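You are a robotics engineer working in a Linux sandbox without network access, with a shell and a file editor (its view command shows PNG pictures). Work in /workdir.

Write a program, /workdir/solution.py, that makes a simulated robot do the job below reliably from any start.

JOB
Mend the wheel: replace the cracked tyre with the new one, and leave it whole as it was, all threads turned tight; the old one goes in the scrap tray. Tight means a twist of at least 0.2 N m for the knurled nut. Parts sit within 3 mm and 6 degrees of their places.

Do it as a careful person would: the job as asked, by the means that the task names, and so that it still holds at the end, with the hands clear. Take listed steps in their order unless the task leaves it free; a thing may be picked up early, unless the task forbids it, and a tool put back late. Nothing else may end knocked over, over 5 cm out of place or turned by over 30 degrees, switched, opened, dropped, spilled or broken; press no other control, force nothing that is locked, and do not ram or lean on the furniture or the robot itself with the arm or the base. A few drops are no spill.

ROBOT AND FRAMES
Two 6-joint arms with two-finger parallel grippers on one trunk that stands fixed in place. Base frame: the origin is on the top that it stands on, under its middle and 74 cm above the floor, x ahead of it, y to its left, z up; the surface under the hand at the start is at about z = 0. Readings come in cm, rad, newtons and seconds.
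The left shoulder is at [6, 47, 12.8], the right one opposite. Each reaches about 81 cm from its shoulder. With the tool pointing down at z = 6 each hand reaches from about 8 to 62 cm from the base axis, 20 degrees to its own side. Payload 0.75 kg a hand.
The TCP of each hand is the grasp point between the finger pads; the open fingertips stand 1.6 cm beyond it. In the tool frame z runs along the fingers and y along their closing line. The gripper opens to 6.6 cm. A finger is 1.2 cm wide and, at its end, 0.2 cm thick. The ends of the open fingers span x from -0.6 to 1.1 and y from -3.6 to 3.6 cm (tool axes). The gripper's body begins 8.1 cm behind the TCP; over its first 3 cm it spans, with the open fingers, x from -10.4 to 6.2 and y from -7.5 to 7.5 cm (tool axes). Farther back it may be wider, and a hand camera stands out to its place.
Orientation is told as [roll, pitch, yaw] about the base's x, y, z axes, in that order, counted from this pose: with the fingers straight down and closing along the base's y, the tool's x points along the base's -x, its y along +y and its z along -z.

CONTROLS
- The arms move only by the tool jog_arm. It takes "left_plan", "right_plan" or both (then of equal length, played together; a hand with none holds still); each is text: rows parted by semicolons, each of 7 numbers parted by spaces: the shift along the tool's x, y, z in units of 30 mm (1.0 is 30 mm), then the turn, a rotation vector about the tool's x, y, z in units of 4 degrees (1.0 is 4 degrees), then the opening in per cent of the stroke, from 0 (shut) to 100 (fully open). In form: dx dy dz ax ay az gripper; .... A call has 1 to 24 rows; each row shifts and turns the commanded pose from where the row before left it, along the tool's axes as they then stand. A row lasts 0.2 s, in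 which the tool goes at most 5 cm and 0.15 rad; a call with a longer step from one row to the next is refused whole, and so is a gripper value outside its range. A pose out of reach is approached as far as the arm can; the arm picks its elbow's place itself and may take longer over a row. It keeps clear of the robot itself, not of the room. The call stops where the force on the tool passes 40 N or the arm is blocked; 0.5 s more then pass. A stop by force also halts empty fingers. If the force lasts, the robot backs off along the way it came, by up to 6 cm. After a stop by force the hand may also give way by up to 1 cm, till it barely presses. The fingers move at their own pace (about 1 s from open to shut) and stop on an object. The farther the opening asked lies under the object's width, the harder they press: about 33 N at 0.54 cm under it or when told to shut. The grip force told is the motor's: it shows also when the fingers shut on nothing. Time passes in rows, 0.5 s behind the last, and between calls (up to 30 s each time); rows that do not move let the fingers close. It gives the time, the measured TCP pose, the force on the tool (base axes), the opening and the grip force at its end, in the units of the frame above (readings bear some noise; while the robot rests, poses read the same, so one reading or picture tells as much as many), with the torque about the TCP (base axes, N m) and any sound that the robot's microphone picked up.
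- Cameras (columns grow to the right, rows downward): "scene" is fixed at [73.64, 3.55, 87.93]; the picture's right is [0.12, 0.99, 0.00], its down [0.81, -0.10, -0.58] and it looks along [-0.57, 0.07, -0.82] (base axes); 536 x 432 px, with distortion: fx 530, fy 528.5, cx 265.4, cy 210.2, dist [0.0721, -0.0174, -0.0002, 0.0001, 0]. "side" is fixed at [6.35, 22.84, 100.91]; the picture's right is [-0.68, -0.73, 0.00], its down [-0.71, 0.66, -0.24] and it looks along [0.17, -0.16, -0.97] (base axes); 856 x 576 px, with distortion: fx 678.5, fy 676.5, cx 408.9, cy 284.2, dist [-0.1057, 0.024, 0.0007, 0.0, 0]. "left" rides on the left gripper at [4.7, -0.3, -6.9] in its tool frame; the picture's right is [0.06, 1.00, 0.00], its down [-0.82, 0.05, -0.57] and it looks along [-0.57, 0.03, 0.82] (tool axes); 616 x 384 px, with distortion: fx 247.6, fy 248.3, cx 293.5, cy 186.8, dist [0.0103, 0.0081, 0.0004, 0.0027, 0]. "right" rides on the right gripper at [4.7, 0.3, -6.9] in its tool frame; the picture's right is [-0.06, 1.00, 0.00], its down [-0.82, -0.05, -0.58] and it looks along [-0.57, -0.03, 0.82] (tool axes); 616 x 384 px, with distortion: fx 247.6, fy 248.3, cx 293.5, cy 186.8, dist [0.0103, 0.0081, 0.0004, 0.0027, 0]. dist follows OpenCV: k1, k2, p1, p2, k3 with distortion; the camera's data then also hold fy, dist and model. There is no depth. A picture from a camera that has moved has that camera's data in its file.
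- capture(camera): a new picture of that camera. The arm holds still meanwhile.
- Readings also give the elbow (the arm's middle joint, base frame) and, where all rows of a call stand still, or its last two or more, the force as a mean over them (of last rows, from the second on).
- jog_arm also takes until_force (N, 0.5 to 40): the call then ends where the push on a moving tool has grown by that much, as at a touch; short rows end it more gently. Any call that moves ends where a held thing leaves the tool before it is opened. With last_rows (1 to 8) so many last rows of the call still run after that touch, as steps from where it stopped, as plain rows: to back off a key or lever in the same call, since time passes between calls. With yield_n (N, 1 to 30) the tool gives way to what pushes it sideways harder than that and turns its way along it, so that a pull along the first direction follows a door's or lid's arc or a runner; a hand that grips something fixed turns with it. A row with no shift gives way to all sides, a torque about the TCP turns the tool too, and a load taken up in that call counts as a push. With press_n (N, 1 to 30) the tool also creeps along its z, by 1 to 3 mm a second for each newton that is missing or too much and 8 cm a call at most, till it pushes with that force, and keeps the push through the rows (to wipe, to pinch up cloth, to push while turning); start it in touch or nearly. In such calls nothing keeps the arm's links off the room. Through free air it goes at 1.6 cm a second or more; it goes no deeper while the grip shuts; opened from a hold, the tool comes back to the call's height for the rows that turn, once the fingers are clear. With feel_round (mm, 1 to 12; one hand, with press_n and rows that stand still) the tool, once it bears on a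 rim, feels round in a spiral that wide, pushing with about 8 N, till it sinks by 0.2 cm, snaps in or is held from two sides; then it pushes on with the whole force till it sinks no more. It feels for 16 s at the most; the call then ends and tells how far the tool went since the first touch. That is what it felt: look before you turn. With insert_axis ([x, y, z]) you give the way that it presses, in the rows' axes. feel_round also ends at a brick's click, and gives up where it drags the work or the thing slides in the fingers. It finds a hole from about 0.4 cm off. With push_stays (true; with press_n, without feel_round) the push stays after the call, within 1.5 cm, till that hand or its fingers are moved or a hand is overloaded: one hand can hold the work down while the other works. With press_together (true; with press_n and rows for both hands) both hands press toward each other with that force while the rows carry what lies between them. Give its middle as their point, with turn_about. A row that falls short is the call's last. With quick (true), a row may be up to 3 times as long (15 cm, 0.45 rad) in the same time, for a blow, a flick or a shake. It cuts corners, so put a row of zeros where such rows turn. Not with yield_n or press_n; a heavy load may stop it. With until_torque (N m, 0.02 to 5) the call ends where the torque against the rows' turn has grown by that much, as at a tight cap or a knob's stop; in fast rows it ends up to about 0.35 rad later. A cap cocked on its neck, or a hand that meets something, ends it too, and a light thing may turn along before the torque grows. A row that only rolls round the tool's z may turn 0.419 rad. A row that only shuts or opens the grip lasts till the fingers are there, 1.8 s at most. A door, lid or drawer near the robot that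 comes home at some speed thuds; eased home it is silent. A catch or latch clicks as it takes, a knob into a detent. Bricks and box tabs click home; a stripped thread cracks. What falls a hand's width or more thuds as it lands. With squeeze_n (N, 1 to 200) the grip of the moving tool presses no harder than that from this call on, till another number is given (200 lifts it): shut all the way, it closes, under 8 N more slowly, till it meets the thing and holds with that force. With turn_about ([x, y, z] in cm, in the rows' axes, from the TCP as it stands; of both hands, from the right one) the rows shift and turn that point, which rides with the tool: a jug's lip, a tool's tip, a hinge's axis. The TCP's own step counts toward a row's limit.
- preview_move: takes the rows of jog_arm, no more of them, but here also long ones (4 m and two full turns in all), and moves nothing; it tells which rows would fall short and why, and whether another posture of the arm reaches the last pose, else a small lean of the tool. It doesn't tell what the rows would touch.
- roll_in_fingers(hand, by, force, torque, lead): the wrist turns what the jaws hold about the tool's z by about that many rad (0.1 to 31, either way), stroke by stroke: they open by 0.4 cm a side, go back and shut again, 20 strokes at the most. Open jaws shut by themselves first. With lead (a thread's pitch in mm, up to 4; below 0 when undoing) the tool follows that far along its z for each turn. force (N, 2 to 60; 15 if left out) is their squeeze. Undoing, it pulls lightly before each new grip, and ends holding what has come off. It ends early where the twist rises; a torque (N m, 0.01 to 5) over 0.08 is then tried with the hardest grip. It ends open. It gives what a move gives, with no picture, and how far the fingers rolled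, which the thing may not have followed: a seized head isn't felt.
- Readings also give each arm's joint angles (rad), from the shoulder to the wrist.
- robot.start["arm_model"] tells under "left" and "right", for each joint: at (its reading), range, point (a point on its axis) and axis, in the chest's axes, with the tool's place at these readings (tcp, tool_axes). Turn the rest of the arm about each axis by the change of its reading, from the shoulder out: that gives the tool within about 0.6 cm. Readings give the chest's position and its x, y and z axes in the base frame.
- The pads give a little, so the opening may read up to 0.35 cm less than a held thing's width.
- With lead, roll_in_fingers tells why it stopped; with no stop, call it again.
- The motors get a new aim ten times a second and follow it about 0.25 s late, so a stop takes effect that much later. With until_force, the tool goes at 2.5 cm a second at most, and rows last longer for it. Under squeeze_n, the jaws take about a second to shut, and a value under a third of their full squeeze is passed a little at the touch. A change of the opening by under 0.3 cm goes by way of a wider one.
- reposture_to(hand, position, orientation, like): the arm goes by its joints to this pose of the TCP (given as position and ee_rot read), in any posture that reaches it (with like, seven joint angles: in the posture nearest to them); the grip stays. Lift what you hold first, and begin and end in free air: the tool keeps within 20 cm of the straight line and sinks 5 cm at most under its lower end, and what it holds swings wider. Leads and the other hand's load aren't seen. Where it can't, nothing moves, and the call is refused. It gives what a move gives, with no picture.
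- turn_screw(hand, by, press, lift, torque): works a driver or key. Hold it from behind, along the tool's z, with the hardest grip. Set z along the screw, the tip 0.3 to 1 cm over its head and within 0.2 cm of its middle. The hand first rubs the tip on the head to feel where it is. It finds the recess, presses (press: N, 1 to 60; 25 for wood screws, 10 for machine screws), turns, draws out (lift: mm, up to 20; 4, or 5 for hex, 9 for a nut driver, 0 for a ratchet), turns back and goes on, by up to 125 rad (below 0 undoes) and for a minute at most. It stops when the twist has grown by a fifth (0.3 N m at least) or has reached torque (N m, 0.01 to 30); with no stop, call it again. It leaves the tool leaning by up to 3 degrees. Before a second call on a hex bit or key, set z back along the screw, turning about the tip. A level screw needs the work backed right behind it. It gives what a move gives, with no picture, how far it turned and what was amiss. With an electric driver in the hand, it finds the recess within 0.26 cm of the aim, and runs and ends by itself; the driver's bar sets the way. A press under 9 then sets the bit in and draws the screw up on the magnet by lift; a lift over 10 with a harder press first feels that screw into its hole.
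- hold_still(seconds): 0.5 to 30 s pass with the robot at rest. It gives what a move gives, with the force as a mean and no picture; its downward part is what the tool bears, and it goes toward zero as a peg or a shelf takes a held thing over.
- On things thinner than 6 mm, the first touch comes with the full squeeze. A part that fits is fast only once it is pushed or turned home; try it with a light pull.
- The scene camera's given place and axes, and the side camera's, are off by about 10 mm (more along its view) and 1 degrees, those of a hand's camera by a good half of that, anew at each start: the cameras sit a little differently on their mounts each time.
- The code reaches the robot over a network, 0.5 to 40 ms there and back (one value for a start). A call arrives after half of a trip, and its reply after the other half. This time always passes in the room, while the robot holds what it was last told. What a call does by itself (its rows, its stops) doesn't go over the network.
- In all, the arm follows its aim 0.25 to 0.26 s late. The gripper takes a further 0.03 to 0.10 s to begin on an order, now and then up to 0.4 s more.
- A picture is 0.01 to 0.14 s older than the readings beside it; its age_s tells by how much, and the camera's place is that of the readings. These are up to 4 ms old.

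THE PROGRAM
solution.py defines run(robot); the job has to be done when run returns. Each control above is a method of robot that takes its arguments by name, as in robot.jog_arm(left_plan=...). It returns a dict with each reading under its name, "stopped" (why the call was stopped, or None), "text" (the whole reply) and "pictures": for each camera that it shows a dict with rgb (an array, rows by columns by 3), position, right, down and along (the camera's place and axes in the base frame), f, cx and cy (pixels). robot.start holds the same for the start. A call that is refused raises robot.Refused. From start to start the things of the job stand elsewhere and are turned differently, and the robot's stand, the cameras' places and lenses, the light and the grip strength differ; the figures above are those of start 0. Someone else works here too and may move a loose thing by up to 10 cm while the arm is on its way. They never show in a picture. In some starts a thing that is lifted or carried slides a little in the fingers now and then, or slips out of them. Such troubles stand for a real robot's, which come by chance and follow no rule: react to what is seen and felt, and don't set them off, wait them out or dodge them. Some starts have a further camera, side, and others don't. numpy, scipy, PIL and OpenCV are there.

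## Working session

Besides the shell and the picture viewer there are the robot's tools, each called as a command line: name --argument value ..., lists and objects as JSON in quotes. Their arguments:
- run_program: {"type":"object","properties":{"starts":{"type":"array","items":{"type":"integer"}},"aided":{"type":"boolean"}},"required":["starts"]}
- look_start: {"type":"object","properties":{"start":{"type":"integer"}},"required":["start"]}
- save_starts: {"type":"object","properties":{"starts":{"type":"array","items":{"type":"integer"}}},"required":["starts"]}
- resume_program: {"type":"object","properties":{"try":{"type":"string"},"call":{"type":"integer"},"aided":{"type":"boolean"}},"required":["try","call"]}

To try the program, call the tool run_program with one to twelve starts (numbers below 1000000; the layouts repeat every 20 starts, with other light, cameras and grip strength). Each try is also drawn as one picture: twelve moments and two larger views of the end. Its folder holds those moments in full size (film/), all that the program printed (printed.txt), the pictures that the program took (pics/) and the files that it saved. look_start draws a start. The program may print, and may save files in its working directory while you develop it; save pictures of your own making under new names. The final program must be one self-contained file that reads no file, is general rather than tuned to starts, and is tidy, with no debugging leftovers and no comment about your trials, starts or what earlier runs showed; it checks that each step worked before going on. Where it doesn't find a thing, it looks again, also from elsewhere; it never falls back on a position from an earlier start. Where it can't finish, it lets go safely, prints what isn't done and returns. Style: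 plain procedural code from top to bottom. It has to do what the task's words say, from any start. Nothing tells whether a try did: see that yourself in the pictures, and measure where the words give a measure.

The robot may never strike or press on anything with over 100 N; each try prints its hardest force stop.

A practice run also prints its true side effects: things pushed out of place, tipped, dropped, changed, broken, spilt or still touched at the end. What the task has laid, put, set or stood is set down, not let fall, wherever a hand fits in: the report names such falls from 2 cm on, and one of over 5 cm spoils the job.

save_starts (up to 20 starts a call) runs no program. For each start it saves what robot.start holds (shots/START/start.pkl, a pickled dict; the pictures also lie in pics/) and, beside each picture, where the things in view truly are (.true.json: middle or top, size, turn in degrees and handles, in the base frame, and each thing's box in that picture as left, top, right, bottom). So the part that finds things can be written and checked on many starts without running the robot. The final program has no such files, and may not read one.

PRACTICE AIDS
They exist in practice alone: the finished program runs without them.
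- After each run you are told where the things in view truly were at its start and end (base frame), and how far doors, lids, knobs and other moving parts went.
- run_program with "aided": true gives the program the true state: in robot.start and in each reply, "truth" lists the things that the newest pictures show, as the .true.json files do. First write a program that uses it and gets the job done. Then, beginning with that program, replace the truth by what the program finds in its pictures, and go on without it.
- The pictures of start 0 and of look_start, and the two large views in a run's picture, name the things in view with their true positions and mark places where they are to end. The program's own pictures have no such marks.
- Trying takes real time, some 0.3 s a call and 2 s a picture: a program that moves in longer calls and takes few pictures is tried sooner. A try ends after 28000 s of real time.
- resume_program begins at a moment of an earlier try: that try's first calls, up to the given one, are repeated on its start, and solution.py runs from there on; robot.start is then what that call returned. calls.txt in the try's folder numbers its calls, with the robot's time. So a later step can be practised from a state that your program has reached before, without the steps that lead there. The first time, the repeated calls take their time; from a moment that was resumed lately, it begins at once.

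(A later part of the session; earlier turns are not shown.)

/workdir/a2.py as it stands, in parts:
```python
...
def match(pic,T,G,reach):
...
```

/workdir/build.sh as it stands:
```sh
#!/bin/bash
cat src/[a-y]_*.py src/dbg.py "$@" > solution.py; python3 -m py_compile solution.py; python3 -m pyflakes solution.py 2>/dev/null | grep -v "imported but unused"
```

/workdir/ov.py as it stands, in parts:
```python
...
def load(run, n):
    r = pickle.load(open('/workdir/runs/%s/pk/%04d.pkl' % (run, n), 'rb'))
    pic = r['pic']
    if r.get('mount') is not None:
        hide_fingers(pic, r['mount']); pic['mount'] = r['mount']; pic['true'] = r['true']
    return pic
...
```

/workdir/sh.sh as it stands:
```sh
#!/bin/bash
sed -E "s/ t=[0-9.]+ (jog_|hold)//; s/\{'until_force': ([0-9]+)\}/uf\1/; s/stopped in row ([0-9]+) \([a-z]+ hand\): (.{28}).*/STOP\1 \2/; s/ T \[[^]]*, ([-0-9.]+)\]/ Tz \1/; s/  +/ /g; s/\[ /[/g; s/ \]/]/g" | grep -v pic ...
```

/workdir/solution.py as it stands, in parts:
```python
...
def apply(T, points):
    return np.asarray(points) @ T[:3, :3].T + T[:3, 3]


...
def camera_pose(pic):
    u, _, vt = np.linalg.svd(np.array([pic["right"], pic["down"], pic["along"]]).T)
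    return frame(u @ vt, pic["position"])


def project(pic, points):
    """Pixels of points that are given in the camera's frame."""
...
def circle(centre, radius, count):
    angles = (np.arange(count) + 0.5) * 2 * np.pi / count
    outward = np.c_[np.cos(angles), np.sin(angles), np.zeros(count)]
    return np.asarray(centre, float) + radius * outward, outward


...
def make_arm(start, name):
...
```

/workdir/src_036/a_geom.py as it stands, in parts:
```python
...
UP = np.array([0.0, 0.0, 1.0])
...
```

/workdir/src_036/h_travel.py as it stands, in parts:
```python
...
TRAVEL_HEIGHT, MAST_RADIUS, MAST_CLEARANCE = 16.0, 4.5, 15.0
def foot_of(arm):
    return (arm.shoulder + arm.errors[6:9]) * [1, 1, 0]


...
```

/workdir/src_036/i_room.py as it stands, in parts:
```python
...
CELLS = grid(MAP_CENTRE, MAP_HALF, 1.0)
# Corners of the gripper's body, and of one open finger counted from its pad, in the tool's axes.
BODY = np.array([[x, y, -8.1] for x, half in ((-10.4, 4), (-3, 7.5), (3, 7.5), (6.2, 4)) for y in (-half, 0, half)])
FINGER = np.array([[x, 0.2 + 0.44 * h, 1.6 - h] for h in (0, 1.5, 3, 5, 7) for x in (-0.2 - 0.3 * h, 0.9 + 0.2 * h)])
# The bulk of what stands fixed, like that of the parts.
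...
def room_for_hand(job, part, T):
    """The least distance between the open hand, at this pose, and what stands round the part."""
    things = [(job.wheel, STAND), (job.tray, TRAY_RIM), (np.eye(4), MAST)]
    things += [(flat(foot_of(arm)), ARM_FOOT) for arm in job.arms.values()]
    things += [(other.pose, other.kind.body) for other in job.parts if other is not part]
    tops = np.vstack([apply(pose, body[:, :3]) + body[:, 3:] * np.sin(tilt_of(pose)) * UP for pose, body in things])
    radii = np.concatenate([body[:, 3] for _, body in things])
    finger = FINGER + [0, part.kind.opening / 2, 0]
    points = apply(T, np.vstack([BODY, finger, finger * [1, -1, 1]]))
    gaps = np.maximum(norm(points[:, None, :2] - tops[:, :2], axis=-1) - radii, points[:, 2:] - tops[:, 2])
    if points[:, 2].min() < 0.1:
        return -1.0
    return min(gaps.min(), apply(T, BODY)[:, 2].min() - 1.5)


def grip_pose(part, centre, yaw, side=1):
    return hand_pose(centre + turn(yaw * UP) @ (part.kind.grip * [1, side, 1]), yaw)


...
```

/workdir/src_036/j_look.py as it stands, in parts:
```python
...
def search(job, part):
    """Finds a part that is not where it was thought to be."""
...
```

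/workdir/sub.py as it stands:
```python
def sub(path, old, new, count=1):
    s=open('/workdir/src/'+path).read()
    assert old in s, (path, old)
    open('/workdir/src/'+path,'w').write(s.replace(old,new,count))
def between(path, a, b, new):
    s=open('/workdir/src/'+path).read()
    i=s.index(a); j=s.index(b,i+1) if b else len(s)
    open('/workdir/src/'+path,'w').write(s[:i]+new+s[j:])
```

run_program --starts '[59]' --aided true

```text
start 59: the program ran to its end; ended at 865 s after 551 calls; force stops 0; side effects: none; picture: runs/038_start59/film.png
truly, at the start (base frame, cm): new tyre middle [31.6, -29.5, 1.5], turned -57.0 degrees; clamp plate middle [31.5, 0.5, 9.9], turned -90.0 degrees; knurled nut middle [35.5, 0.5, 10.7], turned -90.0 degrees; knurled nut middle [29.5, 4.0, 10.7], turned -90.0 degrees; knurled nut middle [29.5, -3.0, 10.7], turned -90.0 degrees; cracked tyre middle [31.5, 0.5, 7.3], turned -90.0 degrees; scrap top [34.0, 28.5, 0.4], turned -90.0 degrees; scrap tray middle [34.0, 28.5, 1.5], turned -90.0 degrees; leaflet middle [59.8, 8.9, 13.3], turned -76.0 degrees
truly, at the end (base frame, cm): new tyre middle [31.6, 0.5, 7.3], turned -46.0 degrees; clamp plate middle [31.5, 0.4, 9.9], turned -90.0 degrees; knurled nut middle [35.5, 0.5, 10.7], turned 48.0 degrees; knurled nut middle [29.5, 4.0, 10.7], turned 72.0 degrees; knurled nut middle [29.5, -3.0, 10.7], turned 70.0 degrees; cracked tyre middle [34.2, 28.4, 1.9], turned -44.0 degrees; scrap top [34.1, 28.4, 0.4], turned -90.0 degrees; scrap tray middle [34.1, 28.4, 1.5], turned -90.0 degrees; leaflet middle [59.8, 8.9, 13.3], turned -76.0 degrees
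The wheel is mended.
```

```bash
cd /workdir && python3 - <<'EOF'
import cv2, glob, numpy as np, json
fs = sorted(glob.glob('runs/037_start59/pics/*.png'))
fs = [f for f in fs if 55 <= int(f.split('/')[-1][:3]) <= 112][:12]
ims=[]
for f in fs:
    im=cv2.resize(cv2.imread(f),(385,240)); cv2.putText(im,f.split('/')[-1][:-4],(5,20),0,0.6,(0,255,255),2); ims.append(im)
while len(ims)%4: ims.append(ims[0]*0)
cv2.imwrite('v/m.png', np.vstack([np.hstack(ims[i:i+4]) for i in range(0,len(ims),4)]))
for n in (602,606,609,613,617,626,630):
    d=json.load(open(f'runs/037_start59/pics/{n}_left.json'))
    print(n, {k:np.round(d[k],2).tolist() for k in ('position','along','down')})
EOF
grep spot runs/038_start59/dbg.txt
```

```text
602 {'position': [38.69, 44.88, 22.4], 'along': [0.56, 0.11, -0.82], 'down': [0.83, -0.01, 0.56]}
606 {'position': [39.18, 44.71, 13.39], 'along': [0.58, 0.09, -0.81], 'down': [0.82, -0.04, 0.58]}
609 {'position': [39.34, 44.61, 9.36], 'along': [0.57, 0.08, -0.82], 'down': [0.82, -0.04, 0.57]}
613 {'position': [39.23, 44.7, 9.26], 'along': [0.56, 0.09, -0.82], 'down': [0.83, -0.02, 0.56]}
617 {'position': [40.19, 36.43, 7.09], 'along': [0.26, 0.95, 0.18], 'down': [-0.15, -0.14, 0.98]}
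626 {'position': [39.53, 32.58, 4.35], 'along': [0.28, 0.94, 0.21], 'down': [-0.11, -0.19, 0.98]}
630 {'position': [33.87, 45.37, 26.39], 'along': [0.57, 0.06, -0.82], 'down': [0.82, -0.07, 0.57]}
spot plate right [array([ 15., -18.,   0.])]
spot nut left [array([19., 15.,  0.])]
spot nut left [array([44., 44.,  0.])]
spot nut right [array([ 48., -31.,   0.])]
```

View /workdir/v/m.png

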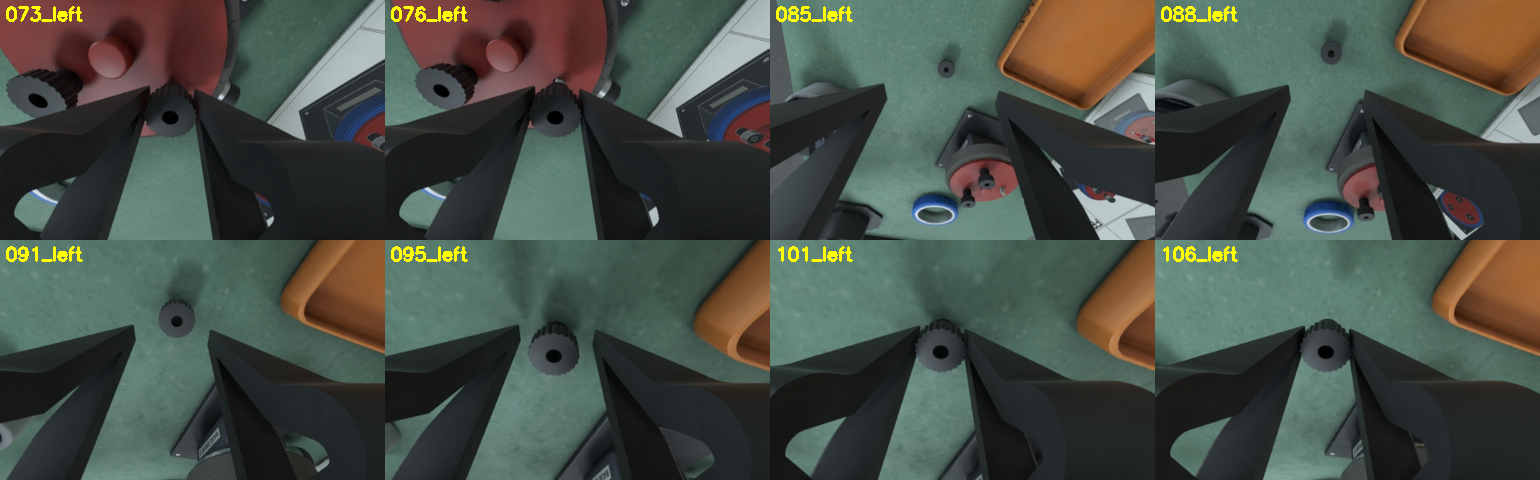

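```bash
cd /workdir && python3 - <<'EOF'
import cv2, numpy as np, json, pickle, importlib.util, sys
sys.argv=['x']
import solution as S
st = pickle.load(open('shots/0/start.pkl','rb'))
out=[]
for cam in ('scene','side'):
    pic = st['pictures'][cam]; P = S.camera_pose(pic); k=4
    im = cv2.resize(np.clip(pic['rgb'][:,:,::-1].astype('f4')*1.7,0,255).astype('u1'),None,fx=k,fy=k,interpolation=cv2.INTER_CUBIC)
    for h in ('left','right'):
        arm = S.make_arm(st,h); T=arm.read
        pts = np.vstack([S.BODY, [[0,0,0],[4.7,0,-6.9],[0,0,-20]]])
        uv = S.project(pic, S.apply(np.linalg.inv(P)@T, pts))*k+k/2
        for i,p in enumerate(uv): cv2.circle(im,tuple(int(x) for x in p),4,(0,255,255) if i<len(S.BODY) else (0,0,255),-1)
        c = uv[:-1].mean(0).astype(int); r=330
        pad = cv2.copyMakeBorder(im,r,r,r,r,cv2.BORDER_CONSTANT)
        out.append(pad[c[1]:c[1]+2*r, c[0]:c[0]+2*r])
cv2.imwrite('v/m.png', np.vstack([np.hstack(out[:2]),np.hstack(out[2:])]))
EOF
```

```text
(no output)
```

View /workdir/v/m.png

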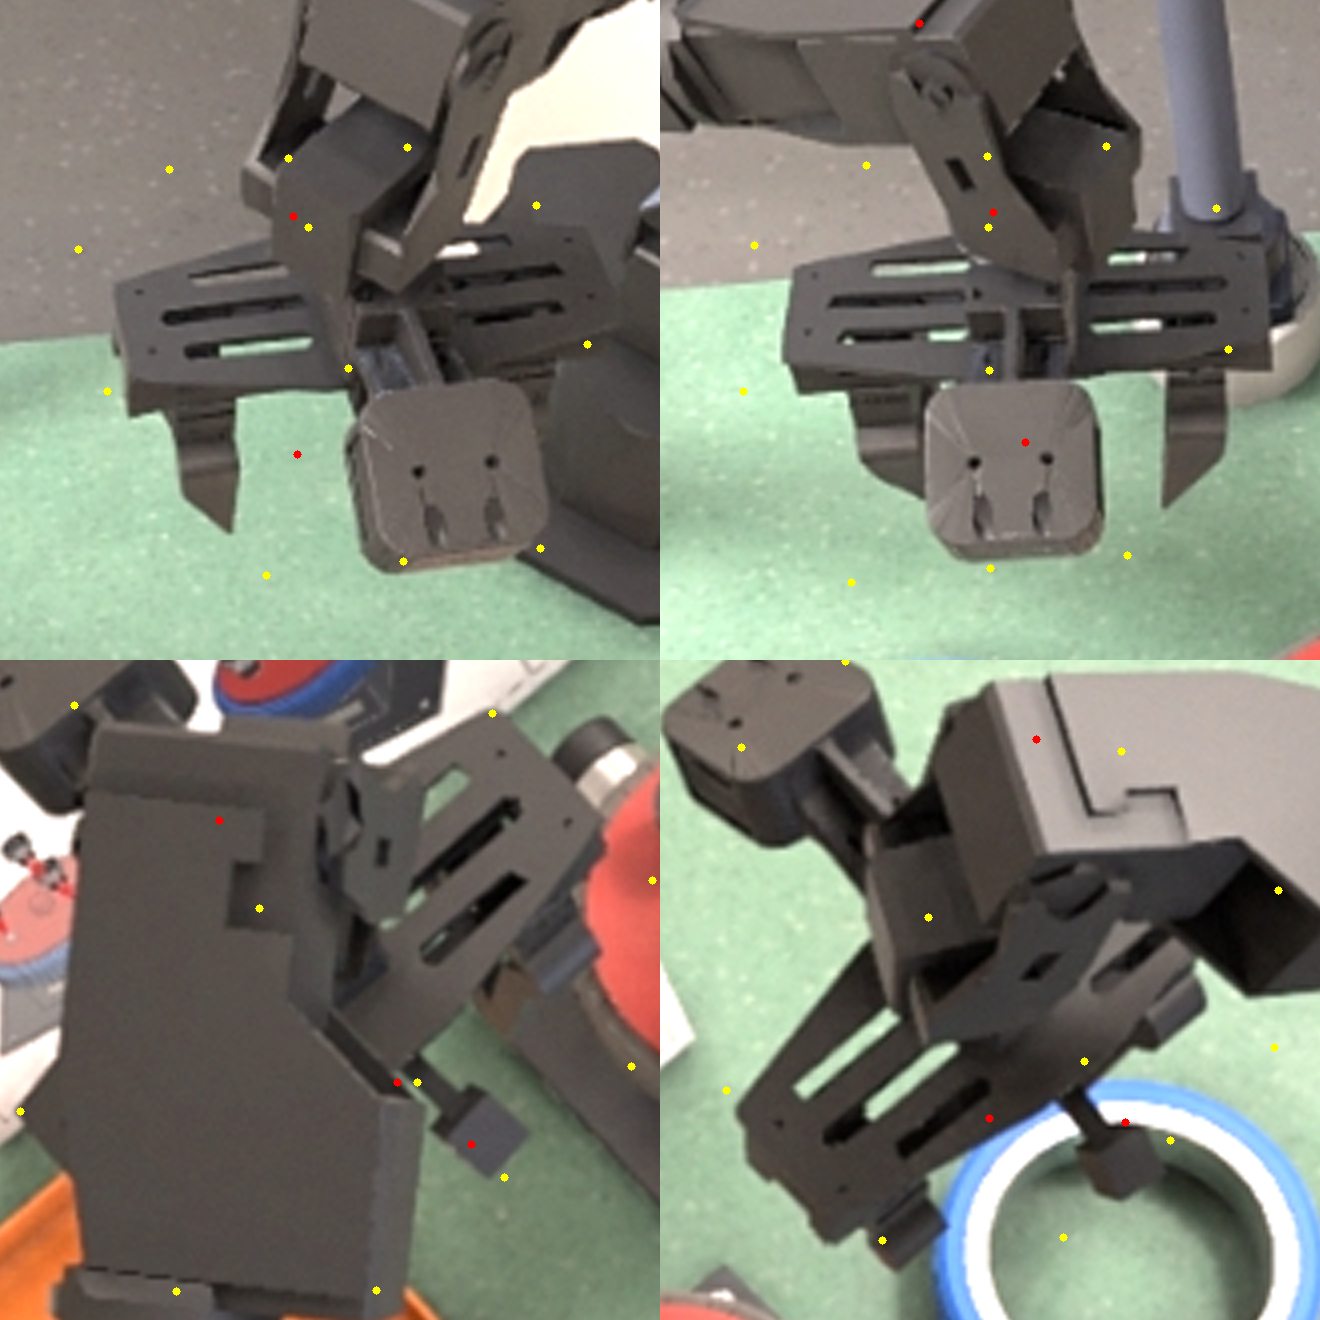

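```bash
cd /workdir && for d in runs/0{28,29,30,31,32,33,34,36}_*; do [ -f $d/dbg.txt ] || continue; grep -q TESTDROP $d/dbg.txt && continue; python3 - $d <<'EOF'
import sys,re
L=open(sys.argv[1]+'/dbg.txt').read().split('\n'); step=''
for i,l in enumerate(L):
    if l.startswith('====='): step=l[6:]
    if 'ASTRAY' in l or 'DROPPED' in l or 'LOST' in l:
        prev=[x for x in L[:i] if re.match(r'#\d+ t=',x)][-2:]
        pos=[re.search(r'(\w) (\[[^]]*\])',x).group(0) for x in prev]
        f=[x for x in L[i:i+80] if 'found' in x][:1]
        print(sys.argv[1][5:], step[:22], '|', l.split('[')[0].strip(), pos, 'thud' if 'thud' in prev[-1] else '', '|', re.sub(r' +',' ',f[0]) if f else '')
EOF
done
```

```text
028_start11 fit the new tyre | DROPPED new tyre ['r [ 18.76 -28.88  15.74]', 'r [ 18.75 -28.88  15.74]']  | 
028_start11 fit the new tyre | DROPPED new tyre ['r [ 22.99 -27.6   15.88]', 'r [ 22.99 -27.6   15.88]']  | 
028_start16 take the nuts off | DROPPED nut ['r [ 34.   -44.98   6.88]', 'r [ 34.1  -45.02   6.89]']  | 
033_start20 fit and tighten the nu | ASTRAY nut ['l [18.94 -3.07  2.57]', 'l [18.02 -2.53  6.57]']  |  found nut 73 0.81 [19.25 -3.2 -0.01] tilt 0.1
034_start10 fit and tighten the nu | ASTRAY nut ['r [ 28.1  -37.04   2.43]', 'r [ 27.91 -37.23  15.53]'] thud |  found nut 76 0.85 [ 27.8 -37.34 0. ] tilt 0.2
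034_start13 take the nuts off | ASTRAY nut ['r [ 32.92 -19.1   16.29]', 'r [ 33.08 -18.98   5.99]']  |  found nut 109 0.96 [ 20.39 -12.61 0.85] tilt 72.7
034_start17 scrap the cracked tyre | ASTRAY cracked tyre ['l [21.89  6.33 11.22]', 'l [22.    6.19 16.4 ]']  |  found cracked tyre 150 1.00 [28.49 7.01 5.78] tilt 0.3
036_start40 fit the new tyre | ASTRAY new tyre ['r [ 31.38 -18.92   1.88]', 'r [ 31.29 -19.1   16.33]']  |  found new tyre 238 1.00 [ 30.56 -19.13 -0.08] tilt 0.6
036_start46 fit the new tyre | ASTRAY new tyre ['r [ 24.47 -25.45   1.79]', 'r [ 24.46 -25.62  16.01]']  |  found new tyre 265 0.96 [ 27.31 -27.81 0.06] tilt 0.5
036_start49 take the nuts off | ASTRAY nut ['r [ 15.96 -18.07  16.28]', 'r [ 15.86 -18.1    6.35]'] thud |  found nut 90 1.00 [ 15.97 -18.02 0.02] tilt 0.3
```

```bash
cd /workdir && python3 - <<'EOF'
from sub import *
sub('i_room.py', '''# Corners of the gripper's body, and of one open finger counted from its pad, in the tool's axes.
BODY = np.array([[x, y, -8.1] for x, half in ((-10.4, 4), (-3, 7.5), (3, 7.5), (6.2, 4)) for y in (-half, 0, half)])
''', '''# Points on the gripper's body and camera, and on one open finger counted from its pad, in the tool's axes.
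BODY = np.array([[x, y, z] for x, half, z in ((-10.4, 3, -8.1), (-6.5, 3, -8.1), (-3, 7.5, -8.1), (3, 7.5, -8.1),
                                              (5.7, 1.2, -6.3)) for y in np.linspace(-half, half, 5)])
''')
sub('i_room.py', '''    """The least distance between the open hand, at this pose, and what stands round the part."""''',
 '''    """The least room between the open hand, at this pose or on its way there, and what stands round the part."""''')
between('i_room.py', "    points = apply(T, np.vstack([BODY, finger, finger * [1, -1, 1]]))\n", "\n\ndef grip_pose", '''    fingers = apply(T, np.vstack([finger, finger * [1, -1, 1]]))
    body = apply(T, np.vstack([BODY - back * UP for back in (0, 2.3, 4.6)]))
    gaps = [np.maximum(norm(points[:, None, :2] - tops[:, :2], axis=-1) - radii, points[:, 2:] - tops[:, 2]).min()
            for points in (fingers, body)]
    return min(gaps[0], gaps[1] - 1.0, body[:, 2].min() - 1.5) if fingers[:, 2].min() > 0.1 else -1.0
''')
EOF
cat sub.py; sed -n 36,58p src/i_room.py
```

```text
def sub(path, old, new, count=1):
    s=open('/workdir/src/'+path).read()
    assert old in s, (path, old)
    open('/workdir/src/'+path,'w').write(s.replace(old,new,count))
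def between(path, a, b, new):
    s=open('/workdir/src/'+path).read()
    i=s.index(a); j=s.index(b,i+1) if b else len(s)
    open('/workdir/src/'+path,'w').write(s[:i]+new+s[j:])

def on_table(part):
    return part.held is None and bool(part.pose[2, 3] < 2)


def room_for_hand(job, part, T):
    """The least room between the open hand, at this pose or on its way there, and what stands round the part."""
    things = [(job.wheel, STAND), (job.tray, TRAY_RIM), (np.eye(4), MAST)]
    things += [(flat(foot_of(arm)), ARM_FOOT) for arm in job.arms.values()]
    things += [(other.pose, other.kind.body) for other in job.parts if other is not part]
    tops = np.vstack([apply(pose, body[:, :3]) + body[:, 3:] * np.sin(tilt_of(pose)) * UP for pose, body in things])
    radii = np.concatenate([body[:, 3] for _, body in things])
    finger = FINGER + [0, part.kind.opening / 2, 0]
    fingers = apply(T, np.vstack([finger, finger * [1, -1, 1]]))
    body = apply(T, np.vstack([BODY - back * UP for back in (0, 2.3, 4.6)]))
    gaps = [np.maximum(norm(points[:, None, :2] - tops[:, :2], axis=-1) - radii, points[:, 2:] - tops[:, 2]).min()
            for points in (fingers, body)]
    return min(gaps[0], gaps[1] - 1.0, body[:, 2].min() - 1.5) if fingers[:, 2].min() > 0.1 else -1.0


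def grip_pose(part, centre, yaw, side=1):
    return hand_pose(centre + turn(yaw * UP) @ (part.kind.grip * [1, side, 1]), yaw)
```

```bash
cd /workdir && cat > rs.sh <<'EOF'
#!/bin/bash
# rs.sh TRY STATE STEP [last step] [extra files]
cat > exp/resume.py <<EOT
RESUME = ('$1/$2', $3)
STEPS = STEPS[:${4:-7}]
_load = load_state
def load_state(robot, path):
    job = _load(robot, path)
    low = job.headroom > 0
    span = max(abs(foot_of(arm)[1]) for arm in job.arms.values()) + 4
    low |= (CELLS[..., 0] > -5) & (CELLS[..., 0] < job.wheel[0, 3]) & (np.abs(CELLS[..., 1]) < span)
    low &= norm(CELLS, axis=-1) > MAST_RADIUS
    job.headroom = cv2.distanceTransform(low.astype('u1'), cv2.DIST_L2, 5) - 0.5
    if 'drop' in path:
        part = {2: job.plate, 3: job.old_tyre, 4: job.new_tyre, 5: job.plate}.get($3)
        if part: search(job, part)
    return job
EOT
./build.sh exp/resume.py "${@:5}"; grep "STATE $2 " runs/$1/dbg.txt
EOF
chmod +x rs.sh; ./rs.sh 035_start4 drop194 2 3
```

```text
STATE drop194 after call 194
```

resume_program --try "035_start4" --call 194 --aided true

```text
start 4: the program ran to its end; ended at 422 s after 30 calls; force stops 0; side effects: none; picture: runs/039_start4/film.png
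truly, at the start (base frame, cm): new tyre middle [29.5, -26.2, 1.5], turned -115.0 degrees; clamp plate middle [26.5, -4.5, 9.9], turned -90.0 degrees; knurled nut middle [30.5, -4.5, 10.7], turned -90.0 degrees; knurled nut middle [24.5, -1.0, 10.7], turned -90.0 degrees; knurled nut middle [24.5, -8.0, 10.7], turned -90.0 degrees; cracked tyre middle [26.5, -4.5, 7.3], turned -90.0 degrees; scrap top [29.0, 23.5, 0.4], turned -90.0 degrees; leaflet middle [56.3, 1.5, 13.3], turned -105.0 degrees; scrap tray middle [29.0, 23.5, 1.5], turned -90.0 degrees
truly, at the end (base frame, cm): new tyre middle [29.5, -26.3, 1.5], turned -115.0 degrees; clamp plate middle [41.0, -43.2, 1.1], turned -174.0 degrees; knurled nut middle [13.5, -18.5, 1.4], turned 107.0 degrees; knurled nut middle [41.4, 39.6, 1.4], turned 151.0 degrees; knurled nut middle [4.4, -19.7, 1.2], turned -35.0 degrees; cracked tyre middle [26.5, -4.5, 7.3], turned -90.0 degrees; scrap top [29.0, 23.5, 0.4], turned -90.0 degrees; scrap tray middle [29.0, 23.5, 1.5], turned -90.0 degrees
The wheel is mended.
```

```bash
cd /workdir && cat runs/039_start4/dbg.txt | ./sh.sh 170 | head -70; ./rs.sh 035_start12 drop183 2 3
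```

```text
#195 r [32.3 -19.43 16.16] yaw 33.9 lean [0.1 0.9] F [2.9 2.4 0.4] Tz 0.03 gap 4.01 0.0 {'seconds': 0.5} 
 SEARCH plate [('new tyre', [29.5, -26.2, 1.5], -115.0, 0), ('clamp pla', [29.8, -15.1, 5.8], -121.0, 53), ('knurled n', [13.5, -18.5, 1.4], 107.0, 0), ('knurled n', [41.
#197 r [30.04 -21.51 20.3] yaw 43.6 lean [0.3 0.4] F [2.5 0.7 -0.6] Tz 0.0 gap 6.59 0.0 
 cand 4 0.00 [32.27 -19.35 14.] tilt 1.1
 cand 78 0.55 [27.76 -10.37 2.27] tilt 35.9
 cand 123 0.76 [29.42 -12.85 5.18] tilt 53.2
 cand 73 0.46 [30.47 -11.22 3.2] tilt 46.1
 cand 122 0.76 [29.43 -12.85 5.18] tilt 53.2
 cand 122 0.76 [29.43 -12.85 5.18] tilt 53.2
 cand 101 0.60 [28.74 -12.03 5.65] tilt 25.5
 cand 122 0.76 [29.43 -12.85 5.18] tilt 53.2
 found plate 123 0.76 [29.42 -12.85 5.18] tilt 53.2
===== take the plate off
 grip right [29.76 -14.66 6.55] yaw 79 lean 53 21.9
#199 r [29.71 -14.73 15.95] yaw 79.4 lean [-0.2 -0.6] F [-2.9 -4.5 -0.9] Tz -0.01 gap 4.0 0.1 
 cand 139 0.78 [29.42 -12.9 5.16] tilt 53.3
 cand 79 0.44 [27.42 -10.61 1.61] tilt 20.0
 cand 56 0.39 [31.42 -6.9 1.52] tilt 10.7
 cand 138 0.77 [29.42 -12.9 5.17] tilt 53.3
 cand 73 0.38 [31.04 -10.37 1.97] tilt 34.5
 cand 139 0.78 [29.42 -12.9 5.16] tilt 53.3
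 cand 139 0.78 [29.42 -12.9 5.16] tilt 53.3
 cand 97 0.63 [28.72 -11.42 5.73] tilt 16.8
 cand 38 0.22 [29.93 -11.52 8.] tilt 35.5
 found plate 139 0.78 [29.42 -12.9 5.16] tilt 53.3
 grip right [29.76 -14.71 6.54] yaw 79 lean 53 21.7
#201 r [30.34 -17.68 15.82] yaw 53.0 lean [-8.7 45.3] F [0.4 1.5 1.4] Tz -0.09 gap 4.0 0.0 
#202 r [30.23 -17.88 9.14] yaw 52.5 lean [-8.4 45.3] F [1.1 0.1 2.1] Tz 0.14 gap 4.0 0.0 
 see plate 133 0.85 [29.44 -13.01 5.15] tilt 52.4
#204 r [30.34 -17.58 8.63] yaw 52.2 lean [-8.7 44.6] F [-3. -1.2 0.9] Tz 0.07 gap 4.0 0.1 
#205 r [29.78 -14.81 6.54] yaw 52.1 lean [-8.4 44.5] F [-3.1 -1.7 0.6] Tz 0.12 gap 4.0 0.1 uf10 
 see plate 95 0.81 [29.42 -13.02 5.17] tilt 52.5
#207 r [29.87 -14.7 6.59] yaw 52.3 lean [-8.4 44.5] F [-4.2 -4.5 3.6] Tz 0.01 gap 1.87 33.0 {'squeeze_n': 200} 
 held plate 78 0.76 [0.09 -0.04 -0.03 0.05 -0.17 0.69] tilt 0.4
#209 r [29.87 -14.81 20.76] yaw 52.8 lean [-8.4 44.1] F [1.9 2.1 -3.2] Tz -0.04 gap 1.87 32.2 
#210 r [39.82 -41.85 21.02] yaw -0.2 lean [-0.8 1.5] F [-4.6 0.8 -5.] Tz -0.01 gap 1.87 33.0 
#211 r [40.24 -42.04 6.4] yaw -0.0 lean [-0.5 0.3] F [0.9 0.5 -0.4] Tz -0.01 gap 1.87 32.9 
 held plate 96 0.93 [0.01 0.01 -0. 0.02 -0.26 -0.08] tilt 0.7
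#213 r [40.16 -41.93 3.26] yaw -0.0 lean [-0.3 -0.2] F [0.9 0.2 -0.3] Tz -0.04 gap 1.87 33.8 
#214 r [40.12 -42.09 2.96] yaw 0.1 lean [-0.5 0.] F [0.6 0.2 1.] Tz 0.02 gap 1.87 33.0 
 down [0.02 -0.08 0.72]
#215 r [40.12 -42.07 2.64] yaw 0.1 lean [-0.7 0.] F [0.9 0.7 0.8] Tz 0.02 gap 1.87 33.3 
 down [0.01 -0.06 0.4]
#216 r [40.08 -42.08 2.32] yaw 0.1 lean [-0.7 0.] F [-0.2 0.2 0.3] Tz 0.02 gap 1.87 32.5 
 down [-0.03 -0.07 0.08]
#217 r [40.09 -42.09 2.2] yaw 0.2 lean [-0.7 0.] F [-2.2 -1.8 10.2] Tz 0.04 gap 1.87 33.4 
 down [-0.02 -0.08 -0.04]
#218 r [40.09 -42.09 2.19] yaw 0.2 lean [-0.5 0.] F [-1.4 0.3 9.9] Tz 0.06 gap 1.87 33.5 
#219 r [40.14 -42.12 2.1] yaw 0.2 lean [-0.4 0.] F [-0.1 0.8 2.5] Tz -0.03 gap 3.99 0.1 
#220 r [40.12 -42.13 6.46] yaw 0.2 lean [-0.7 0.1] F [0.3 0.6 -3.3] Tz 0.03 gap 3.99 0.1 
 see plate 135 0.90 [39.97 -42.06 -0.02] tilt 0.3
STATE step3 after call 221
#222 r [40.14 -42.13 6.49] yaw 0.3 lean [-0.7 0.1] F [0.6 0.8 -2.9] Tz 0.0 gap 5.59 0.0 
#223 r [40.12 -42.16 15.9] yaw 0.2 lean [-0.5 0.1] F [0.7 -0.6 -3.6] Tz 0.01 gap 5.59 0.0 
#224 r [31.85 -35.32 24.11] yaw 20.1 lean [0.4 -0.5] F [1.9 -0.1 -2.1] Tz 0.01 gap 5.59 0.1 
STATE drop183 after call 183
```

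resume_program --try "035_start12" --call 183 --aided true

```text
start 12: the program ran to its end; ended at 405 s after 32 calls; force stops 0; side effects: none; picture: runs/040_start12/film.png
truly, at the start (base frame, cm): new tyre middle [15.1, -24.8, 1.5], turned 131.0 degrees; clamp plate middle [26.5, -4.5, 9.9], turned -90.0 degrees; knurled nut middle [30.5, -4.5, 10.7], turned -90.0 degrees; knurled nut middle [24.5, -1.0, 10.7], turned -90.0 degrees; knurled nut middle [24.5, -8.0, 10.7], turned -90.0 degrees; cracked tyre middle [26.5, -4.5, 7.3], turned -90.0 degrees; scrap top [29.0, 23.5, 0.4], turned -90.0 degrees; scrap tray middle [29.0, 23.5, 1.5], turned -90.0 degrees; leaflet middle [52.1, -0.6, 13.3], turned -96.0 degrees
truly, at the end (base frame, cm): new tyre middle [15.1, -24.8, 1.5], turned 131.0 degrees; clamp plate middle [35.2, -36.8, 1.1], turned -177.0 degrees; knurled nut middle [42.3, -48.8, 1.4], turned 30.0 degrees; knurled nut middle [41.3, 39.8, 1.4], turned 156.0 degrees; knurled nut middle [2.2, -18.5, 1.4], turned 122.0 degrees; cracked tyre middle [26.5, -4.5, 7.3], turned -90.0 degrees; scrap top [29.0, 23.5, 0.4], turned -90.0 degrees; scrap tray middle [29.0, 23.5, 1.5], turned -90.0 degrees; leaflet middle [52.1, -0.6, 13.3], turned -96.0 degrees
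The wheel is mended.
```

```bash
cd /workdir && ./rs.sh 035_start6 drop276 2 3
```

```text
STATE drop276 after call 276
```

resume_program --try "035_start6" --call 276 --aided true

```text
start 6: the program ran to its end; ended at 534 s after 33 calls; force stops 0; side effects: none; picture: runs/041_start6/film.png
truly, at the start (base frame, cm): new tyre middle [25.6, -27.2, 1.5], turned -141.0 degrees; clamp plate middle [26.5, -4.5, 9.9], turned -90.0 degrees; knurled nut middle [30.5, -4.5, 10.7], turned -90.0 degrees; knurled nut middle [24.5, -1.0, 10.7], turned -90.0 degrees; knurled nut middle [24.5, -8.0, 10.7], turned -90.0 degrees; cracked tyre middle [26.5, -4.5, 7.3], turned -90.0 degrees; scrap top [29.0, 23.5, 0.4], turned -90.0 degrees; scrap tray middle [29.0, 23.5, 1.5], turned -90.0 degrees; leaflet middle [56.0, -10.0, 13.3], turned -87.0 degrees
truly, at the end (base frame, cm): new tyre middle [25.6, -27.2, 1.5], turned -141.0 degrees; clamp plate middle [1.3, -23.0, 1.1], turned -60.0 degrees; knurled nut middle [11.3, -18.1, 1.4], turned 115.0 degrees; knurled nut middle [46.4, 29.9, 1.2], turned -63.0 degrees; knurled nut middle [50.8, -51.1, 1.4], turned -16.0 degrees; cracked tyre middle [26.5, -4.5, 7.3], turned -90.0 degrees; scrap top [29.0, 23.5, 0.4], turned -90.0 degrees; scrap tray middle [29.0, 23.5, 1.5], turned -90.0 degrees; leaflet middle [56.0, -10.0, 13.3], turned -87.0 degrees
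The wheel is mended.
```

```bash
cd /workdir && ./rs.sh 035_start7 drop468 5 6
```

```text
STATE drop468 after call 468
```

resume_program --try "035_start7" --call 468 --aided true

```text
start 7: the program ran to its end; ended at 752 s after 9 calls; force stops 0; side effects: none; picture: runs/042_start7/film.png
truly, at the start (base frame, cm): new tyre middle [23.5, -26.5, 1.5], turned 144.0 degrees; clamp plate middle [26.5, 5.5, 9.9], turned -90.0 degrees; knurled nut middle [30.5, 5.5, 10.7], turned -90.0 degrees; knurled nut middle [24.5, 9.0, 10.7], turned -90.0 degrees; knurled nut middle [24.5, 2.0, 10.7], turned -90.0 degrees; cracked tyre middle [26.5, 5.5, 7.3], turned -90.0 degrees; scrap top [29.0, 33.5, 0.4], turned -90.0 degrees; scrap tray middle [29.0, 33.5, 1.5], turned -90.0 degrees; leaflet middle [53.3, 6.0, 13.3], turned -86.0 degrees
truly, at the end (base frame, cm): new tyre middle [26.5, 5.6, 7.3], turned 146.0 degrees; clamp plate middle [16.0, 10.3, 5.7], turned -105.0 degrees; knurled nut middle [45.3, 49.2, 1.4], turned 153.0 degrees; knurled nut middle [37.2, 49.7, 1.4], turned 150.0 degrees; knurled nut middle [38.0, -32.4, 1.4], turned 40.0 degrees; cracked tyre middle [29.6, 33.7, 1.9], turned 180.0 degrees; scrap top [29.0, 33.7, 0.4], turned -90.0 degrees; scrap tray middle [29.0, 33.7, 1.5], turned -90.0 degrees; leaflet middle [53.3, 6.0, 13.3], turned -86.0 degrees; induction plate middle [21.5, -80.0, 14.3], turned -90.0 degrees
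Stopped: the left hand cannot reach [ 41. -10.  17.]. Not done: fit the plate.
```

```bash
cd /workdir && ./rs.sh 035_start14 drop379 4 5
```

```text
STATE drop379 after call 379
```

resume_program --try "035_start14" --call 379 --aided true

```text
start 14: the program ran to its end; ended at 650 s after 47 calls; force stops 0; side effects: none; picture: runs/043_start14/film.png
truly, at the start (base frame, cm): new tyre middle [27.5, -32.4, 1.5], turned 41.0 degrees; clamp plate middle [31.5, -4.5, 9.9], turned -90.0 degrees; knurled nut middle [35.5, -4.5, 10.7], turned -90.0 degrees; knurled nut middle [29.5, -1.0, 10.7], turned -90.0 degrees; knurled nut middle [29.5, -8.0, 10.7], turned -90.0 degrees; cracked tyre middle [31.5, -4.5, 7.3], turned -90.0 degrees; scrap top [34.0, 23.5, 0.4], turned -90.0 degrees; scrap tray middle [34.0, 23.5, 1.5], turned -90.0 degrees; leaflet middle [58.3, -13.6, 13.3], turned -101.0 degrees
truly, at the end (base frame, cm): new tyre middle [31.4, -4.6, 7.3], turned -26.0 degrees; clamp plate middle [12.9, -17.6, 1.1], turned -76.0 degrees; knurled nut middle [38.6, -47.3, 1.4], turned -7.0 degrees; knurled nut middle [16.6, 16.8, 1.4], turned 88.0 degrees; knurled nut middle [21.3, -8.2, 1.4], turned -93.0 degrees; cracked tyre middle [34.1, 23.2, 1.9], turned -108.0 degrees; scrap top [34.1, 23.4, 0.4], turned -90.0 degrees; scrap tray middle [34.1, 23.4, 1.5], turned -90.0 degrees; leaflet middle [58.3, -13.6, 13.3], turned -101.0 degrees
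The wheel is mended.
```

```bash
cd /workdir && cat runs/042_start7/dbg.txt | ./sh.sh 170 | head -50; grep -n "picture" runs/042_start7/dbg.txt; tail -n +1 runs/043_start14/dbg.txt | ./sh.sh 150 | grep -v cand | head -24
```

```text
#469 l [23.63 5.7 16.45] yaw -60.6 lean [-0.6 -0.4] F [-1.3 2.4 -0.2] Tz 0.01 gap 4.02 0.1 {'seconds': 0.5} 
 SEARCH plate [('new tyre', [26.5, 5.6, 7.3], 146.0, 0), ('clamp pla', [16.0, 10.3, 5.7], -105.0, 50), ('knurled n', [45.3, 49.2, 1.4], 153.0, 0), ('knurled n', [37.2, 49
#471 l [22.39 8.28 19.58] yaw -64.6 lean [-0.1 0.3] F [2. -6.5 1.2] Tz 0.04 gap 6.61 0.1 
 cand 1 0.00 [23.65 5.67 14.22] tilt 0.7
 cand 43 0.44 [11.54 8.06 -0.09] tilt 45.5
 cand 13 0.00 [14.06 6.05 0.02] tilt 9.1
 cand 16 0.00 [10.73 9.34 3.25] tilt 7.7
 cand 29 0.34 [11.96 10.31 6.21] tilt 56.4
 cand 14 0.00 [11.26 10.87 9.43] tilt 6.2
#473 l [20.51 5.14 19.96] yaw 9.1 lean [-0. 0.2] F [-1.1 4.7 -2.1] Tz -0.03 gap 6.61 0.1 
 cand 1 0.00 [23.66 5.69 14.22] tilt 0.7
 cand 48 0.56 [13.98 12.78 0.54] tilt 45.9
 cand 64 0.54 [14.92 11.55 1.3] tilt 71.6
 cand 17 0.00 [12.36 14.03 3.41] tilt 4.7
 cand 16 0.00 [12.01 12.98 6.21] tilt 8.4
 cand 29 1.00 [41.66 -10.66 6.88] tilt 15.7
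 found plate 29 1.00 [41.66 -10.66 6.88] tilt 15.7
===== fit the plate
 grip left [41.46 -9.76 9.25] yaw -59 lean 49 -3.8
STUCK the left hand cannot reach [41. -10. 17.] [('new tyre', [26.5, 5.6, 7.3], 146.0, 0), ('clamp pla', [16.0, 10.3, 5.7], -105.0, 50), ('knurled n', [45.3, 49.2, 1.4], 
#476 l [20.52 5.1 19.98] yaw 9.1 lean [-0. 0.2] F [-1.7 4.6 -1.2] Tz -0.02 gap 6.61 0.0 
#477 l [29.99 38.31 24.38] yaw -19.7 lean [0.6 -0.9] F [2.8 -0.8 0.] Tz 0.0 gap 6.61 0.1 
4:#472 picture left
12:#474 picture left
#380 r [35.08 -11.19 16.55] yaw 143.6 lean [-1.8 37.3] F [-0.4 -0.1 -2.5] Tz -0.06 gap 3.78 0.1 {'seconds': 0.5} 
 SEARCH new tyre [('new tyre', [31.7, -9.2, 7.5], 38.0, 49), ('clamp pla', [12.9, -17.6, 1.1], -76.0, 0), ('knurled n', [38.6, -47.3, 1.4], -7.0, 0), 
#382 r [28.88 -16. 20.43] yaw 56.1 lean [0.5 0.5] F [-2.2 -4.7 -2.4] Tz -0.01 gap 6.61 0.0 
 found new tyre 249 1.00 [32.59 -9.13 6.5] tilt 48.4
===== fit the new tyre
 grip right [38.78 -9.42 9.56] yaw 99 lean 48 21.2
#384 r [38.8 -9.57 17.67] yaw 98.0 lean [0.1 -0.2] F [-4.2 -5.8 -2.4] Tz 0.02 gap 3.79 0.1 
 found new tyre 117 0.79 [32.73 -9.09 6.62] tilt 48.9
 grip right [38.92 -9.41 9.69] yaw 98 lean 49 21.3
#386 r [38.85 -12.35 16.] yaw 112.5 lean [2.5 43.4] F [4.6 3.3 -0.2] Tz 0.0 gap 3.79 0.1 
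#387 r [38.84 -12.42 12.27] yaw 112.5 lean [2.1 43.1] F [1.3 0.8 2.3] Tz 0.12 gap 3.79 0.2 
 see new tyre 77 0.93 [32.67 -9.01 6.5] tilt 50.2
#389 r [38.77 -12.04 11.56] yaw 113.2 lean [1. 43.7] F [-4.3 -2. 0.] Tz -0.07 gap 3.79 0.1 
#390 r [38.8 -9.34 9.54] yaw 113.5 lean [1. 44.] F [-3.6 -3.5 0.2] Tz 0.1 gap 3.79 0.1 uf10 
 see new tyre 67 0.85 [32.71 -8.96 6.53] tilt 50.9
#392 r [38.96 -9.26 9.74] yaw 114.0 lean [1.8 44.5] F [6.2 3.1 -1.7] Tz 0.11 gap 3.79 0.0 
#393 r [38.99 -9.31 9.63] yaw 112.9 lean [2.5 44.4] F [4.4 3.7 -2.9] Tz 0.01 gap 3.79 0.2 
#394 r [38.81 -9.35 9.6] yaw 113.6 lean [2.2 44.6] F [3.6 3.8 -1.] Tz -0.05 gap 3.79 0.0 
#395 r [38.78 -9.36 9.6] yaw 114.5 lean [2.1 44.7] F [5.6 4.2 -0.3] Tz 0.07 gap 2.04 33.5 {'squeeze_n': 200} 
 held new tyre 55 0.93 [-0.03 -0.02 0.04 0.88 0.58 -0.] tilt 1.1
#397 r [38.62 -9.52 21.05] yaw 114.6 lean [1.4 44.2] F [-0.2 0.3 -6.9] Tz -0.11 gap 2.0 33.1 
#398 r [38.86 -9.45 21.86] yaw 114.6 lean [2.3 44.4] F [1.1 0. -6.4] Tz 0.08 gap 2.0 33.2 
#399 r [36.16 -10.83 22.22] yaw 30.2 lean [0. 1.2] F [-4.1 -6.4 -5.8] Tz 0.0 gap 1.98 32.8 
#400 r [36.04 -10.89 13.63] yaw 31.0 lean [0.2 1.1] F [0.6 1.7 -0.7] Tz -0.03 gap 1.98 32.7 
```

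```bash
cd /workdir && cat ov.py; cat t15.py; python3 - <<'EOF'
import pickle, cv2, numpy as np
ims=[pickle.load(open(f'/workdir/runs/042_start7/pk/{n:04d}.pkl','rb'))['pic']['rgb'][:,:,::-1] for n in (472,474)]
cv2.imwrite('/workdir/v/m.png', np.hstack(ims))
EOF
```

```text
"""offline helpers: load the library and recorded pictures, draw overlays"""
import pickle, glob, os
src = ''.join(open(f).read() for f in sorted(glob.glob('/workdir/src/[a-y]_*.py')))
exec(src)
np.set_printoptions(precision=3, suppress=True, linewidth=200)
def DEBUG(*a): pass
def say(*a): print(*a)
def dg(v): return np.r_[v[:3], np.degrees(v[3:])]
def load(run, n):
    r = pickle.load(open('/workdir/runs/%s/pk/%04d.pkl' % (run, n), 'rb'))
    pic = r['pic']
    if r.get('mount') is not None:
        hide_fingers(pic, r['mount']); pic['mount'] = r['mount']; pic['true'] = r['true']
    return pic
def draw(pic, cam, curves, centre=None, half=60, s=5):
    img = cv2.resize(pic['rgb'][..., ::-1], None, fx=s, fy=s, interpolation=cv2.INTER_CUBIC)
    for pts, col in curves:
        uv = (project(pic, apply(inv(cam), pts)) + .5) * s - .5
        for u, v in uv:
            if abs(u) < 1e4 and abs(v) < 1e4: cv2.circle(img, (int(round(u)), int(round(v))), 1, col, -1)
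    if centre is not None:
        u, v = (project(pic, apply(inv(cam), np.array(centre, float)[None]))[0] * s).astype(int)
        P = 2000; img = cv2.copyMakeBorder(img, P, P, P, P, cv2.BORDER_CONSTANT)
        u, v = np.clip(u, -1000, 616 * s + 1000), np.clip(v, -1000, 384 * s + 1000)
        img = img[P + v - half * s:P + v + half * s, P + u - half * s:P + u + half * s]
    return img
def sheet(imgs, cols, name='v/m.png'):
    h = max(i.shape[0] for i in imgs); w = max(i.shape[1] for i in imgs)
    rows = (len(imgs) + cols - 1) // cols
    out = np.zeros((rows * h, cols * w, 3), 'u1')
    for k, i in enumerate(imgs): out[k // cols * h:k // cols * h + i.shape[0], k % cols * w:k % cols * w + i.shape[1]] = i
    cv2.imwrite('/workdir/' + name, out)
G, Y, C = (0, 255, 0), (0, 255, 255), (255, 255, 0)
def state(path):
    class U(pickle.Unpickler):
        def find_class(self, m, n):
            return super().find_class(m, n)
        def persistent_load(self, k): return globals()[k]
    return SimpleNamespace(**U(open('/workdir/runs/' + path + '.pkl', 'rb')).load())
from ov import *
import glob,sys,time,re
verbose=len(sys.argv)>1
_say=say
def say(*a):
    if verbose: print(*a)
import ov; ov.say=say
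ims=[]
cases=[('035_start4','drop194','plate',53,999),('035_start6','drop276','plate',18,999),('035_start7','drop468','plate',50,999),('035_start12','drop183','plate',64,215),('035_start14','drop379','new tyre',49,400),('035_start14','drop339','new tyre',47,352),('035_start7','drop232','cracked tyre',27,240),('035_start11','drop233','cracked tyre',21,241)]
for run,st,name,tilt,last in cases:
    n0=int(st[4:]); job=state(run+'/'+st); part=[p for p in job.parts if p.name==name][0]; p0=part.pose
    ns=[int(f[-8:-4]) for f in sorted(glob.glob('runs/%s/pk/*.pkl'%run))]; ns=[n for n in ns if n0<n<last][:4]
    for n in ns:
        pic=load(run,n); part.pose=p0; t=time.time()
        ok=see_loose(job,pic,part,place_of(p0),30)
        print(run,n,name,tilt,ok,part.pose[:3,3],'%.1f'%np.degrees(tilt_of(part.pose)),'%.1fs'%(time.time()-t))
        E=part.kind.outline(apply(inv(part.pose),pic['pose'][:3,3]),pic)
        ims.append(draw(pic,pic['pose'],[(apply(part.pose,e.points),G) for e in E] if ok else [],None,65,1)[:280,100:520])
sheet(ims,5)
```

View /workdir/v/m.png

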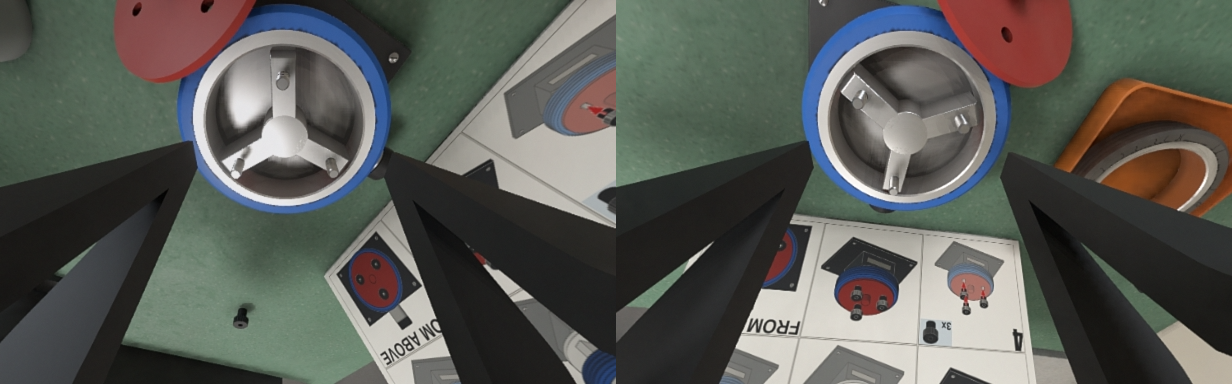

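```bash
cd /workdir && cat runs/03[3-6]_*/dbg.txt runs/04[0-3]_*/dbg.txt | grep "  found" | python3 -c "
import sys,re,collections
d=collections.defaultdict(list)
for l in sys.stdin:
    m=re.match(r' *found (.*?) (\d+) ([\d.]+) .*tilt (.*)',l)
    if m: d[m[1]].append((int(m[2]),float(m[3]),float(m[4])))
for k,v in d.items(): print(k,len(v),sorted(v)[:12])
"
```

```text
nut 163 [(59, 0.66, 0.1), (59, 0.66, 0.2), (63, 0.66, 0.4), (63, 0.71, 0.1), (66, 0.68, 0.3), (69, 0.77, 0.4), (73, 0.81, 0.1), (73, 0.81, 0.2), (73, 0.82, 0.4), (76, 0.85, 0.1), (76, 0.85, 0.2), (76, 0.85, 0.3)]
plate 72 [(29, 1.0, 15.7), (49, 0.79, 0.0), (90, 0.68, 8.5), (92, 0.6, 24.6), (93, 0.65, 23.3), (97, 0.6, 35.9), (98, 0.6, 34.0), (98, 0.6, 36.5), (98, 0.61, 35.7), (98, 0.61, 36.4), (99, 0.61, 36.1), (99, 0.61, 36.6)]
new tyre 72 [(117, 0.79, 48.9), (125, 0.98, 0.8), (130, 1.0, 0.3), (132, 0.95, 1.3), (133, 0.86, 46.5), (134, 0.86, 0.5), (137, 0.99, 1.0), (140, 0.97, 0.6), (144, 0.96, 0.7), (144, 0.98, 1.1), (146, 0.99, 1.1), (147, 1.0, 0.5)]
cracked tyre 20 [(50, 1.0, 15.6), (94, 1.0, 20.9), (108, 1.0, 27.5), (108, 1.0, 27.6), (114, 1.0, 0.3), (150, 1.0, 0.3), (159, 0.99, 27.3), (160, 1.0, 14.9), (160, 1.0, 20.9), (160, 1.0, 27.1), (160, 1.0, 27.1), (160, 1.0, 27.1)]
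```

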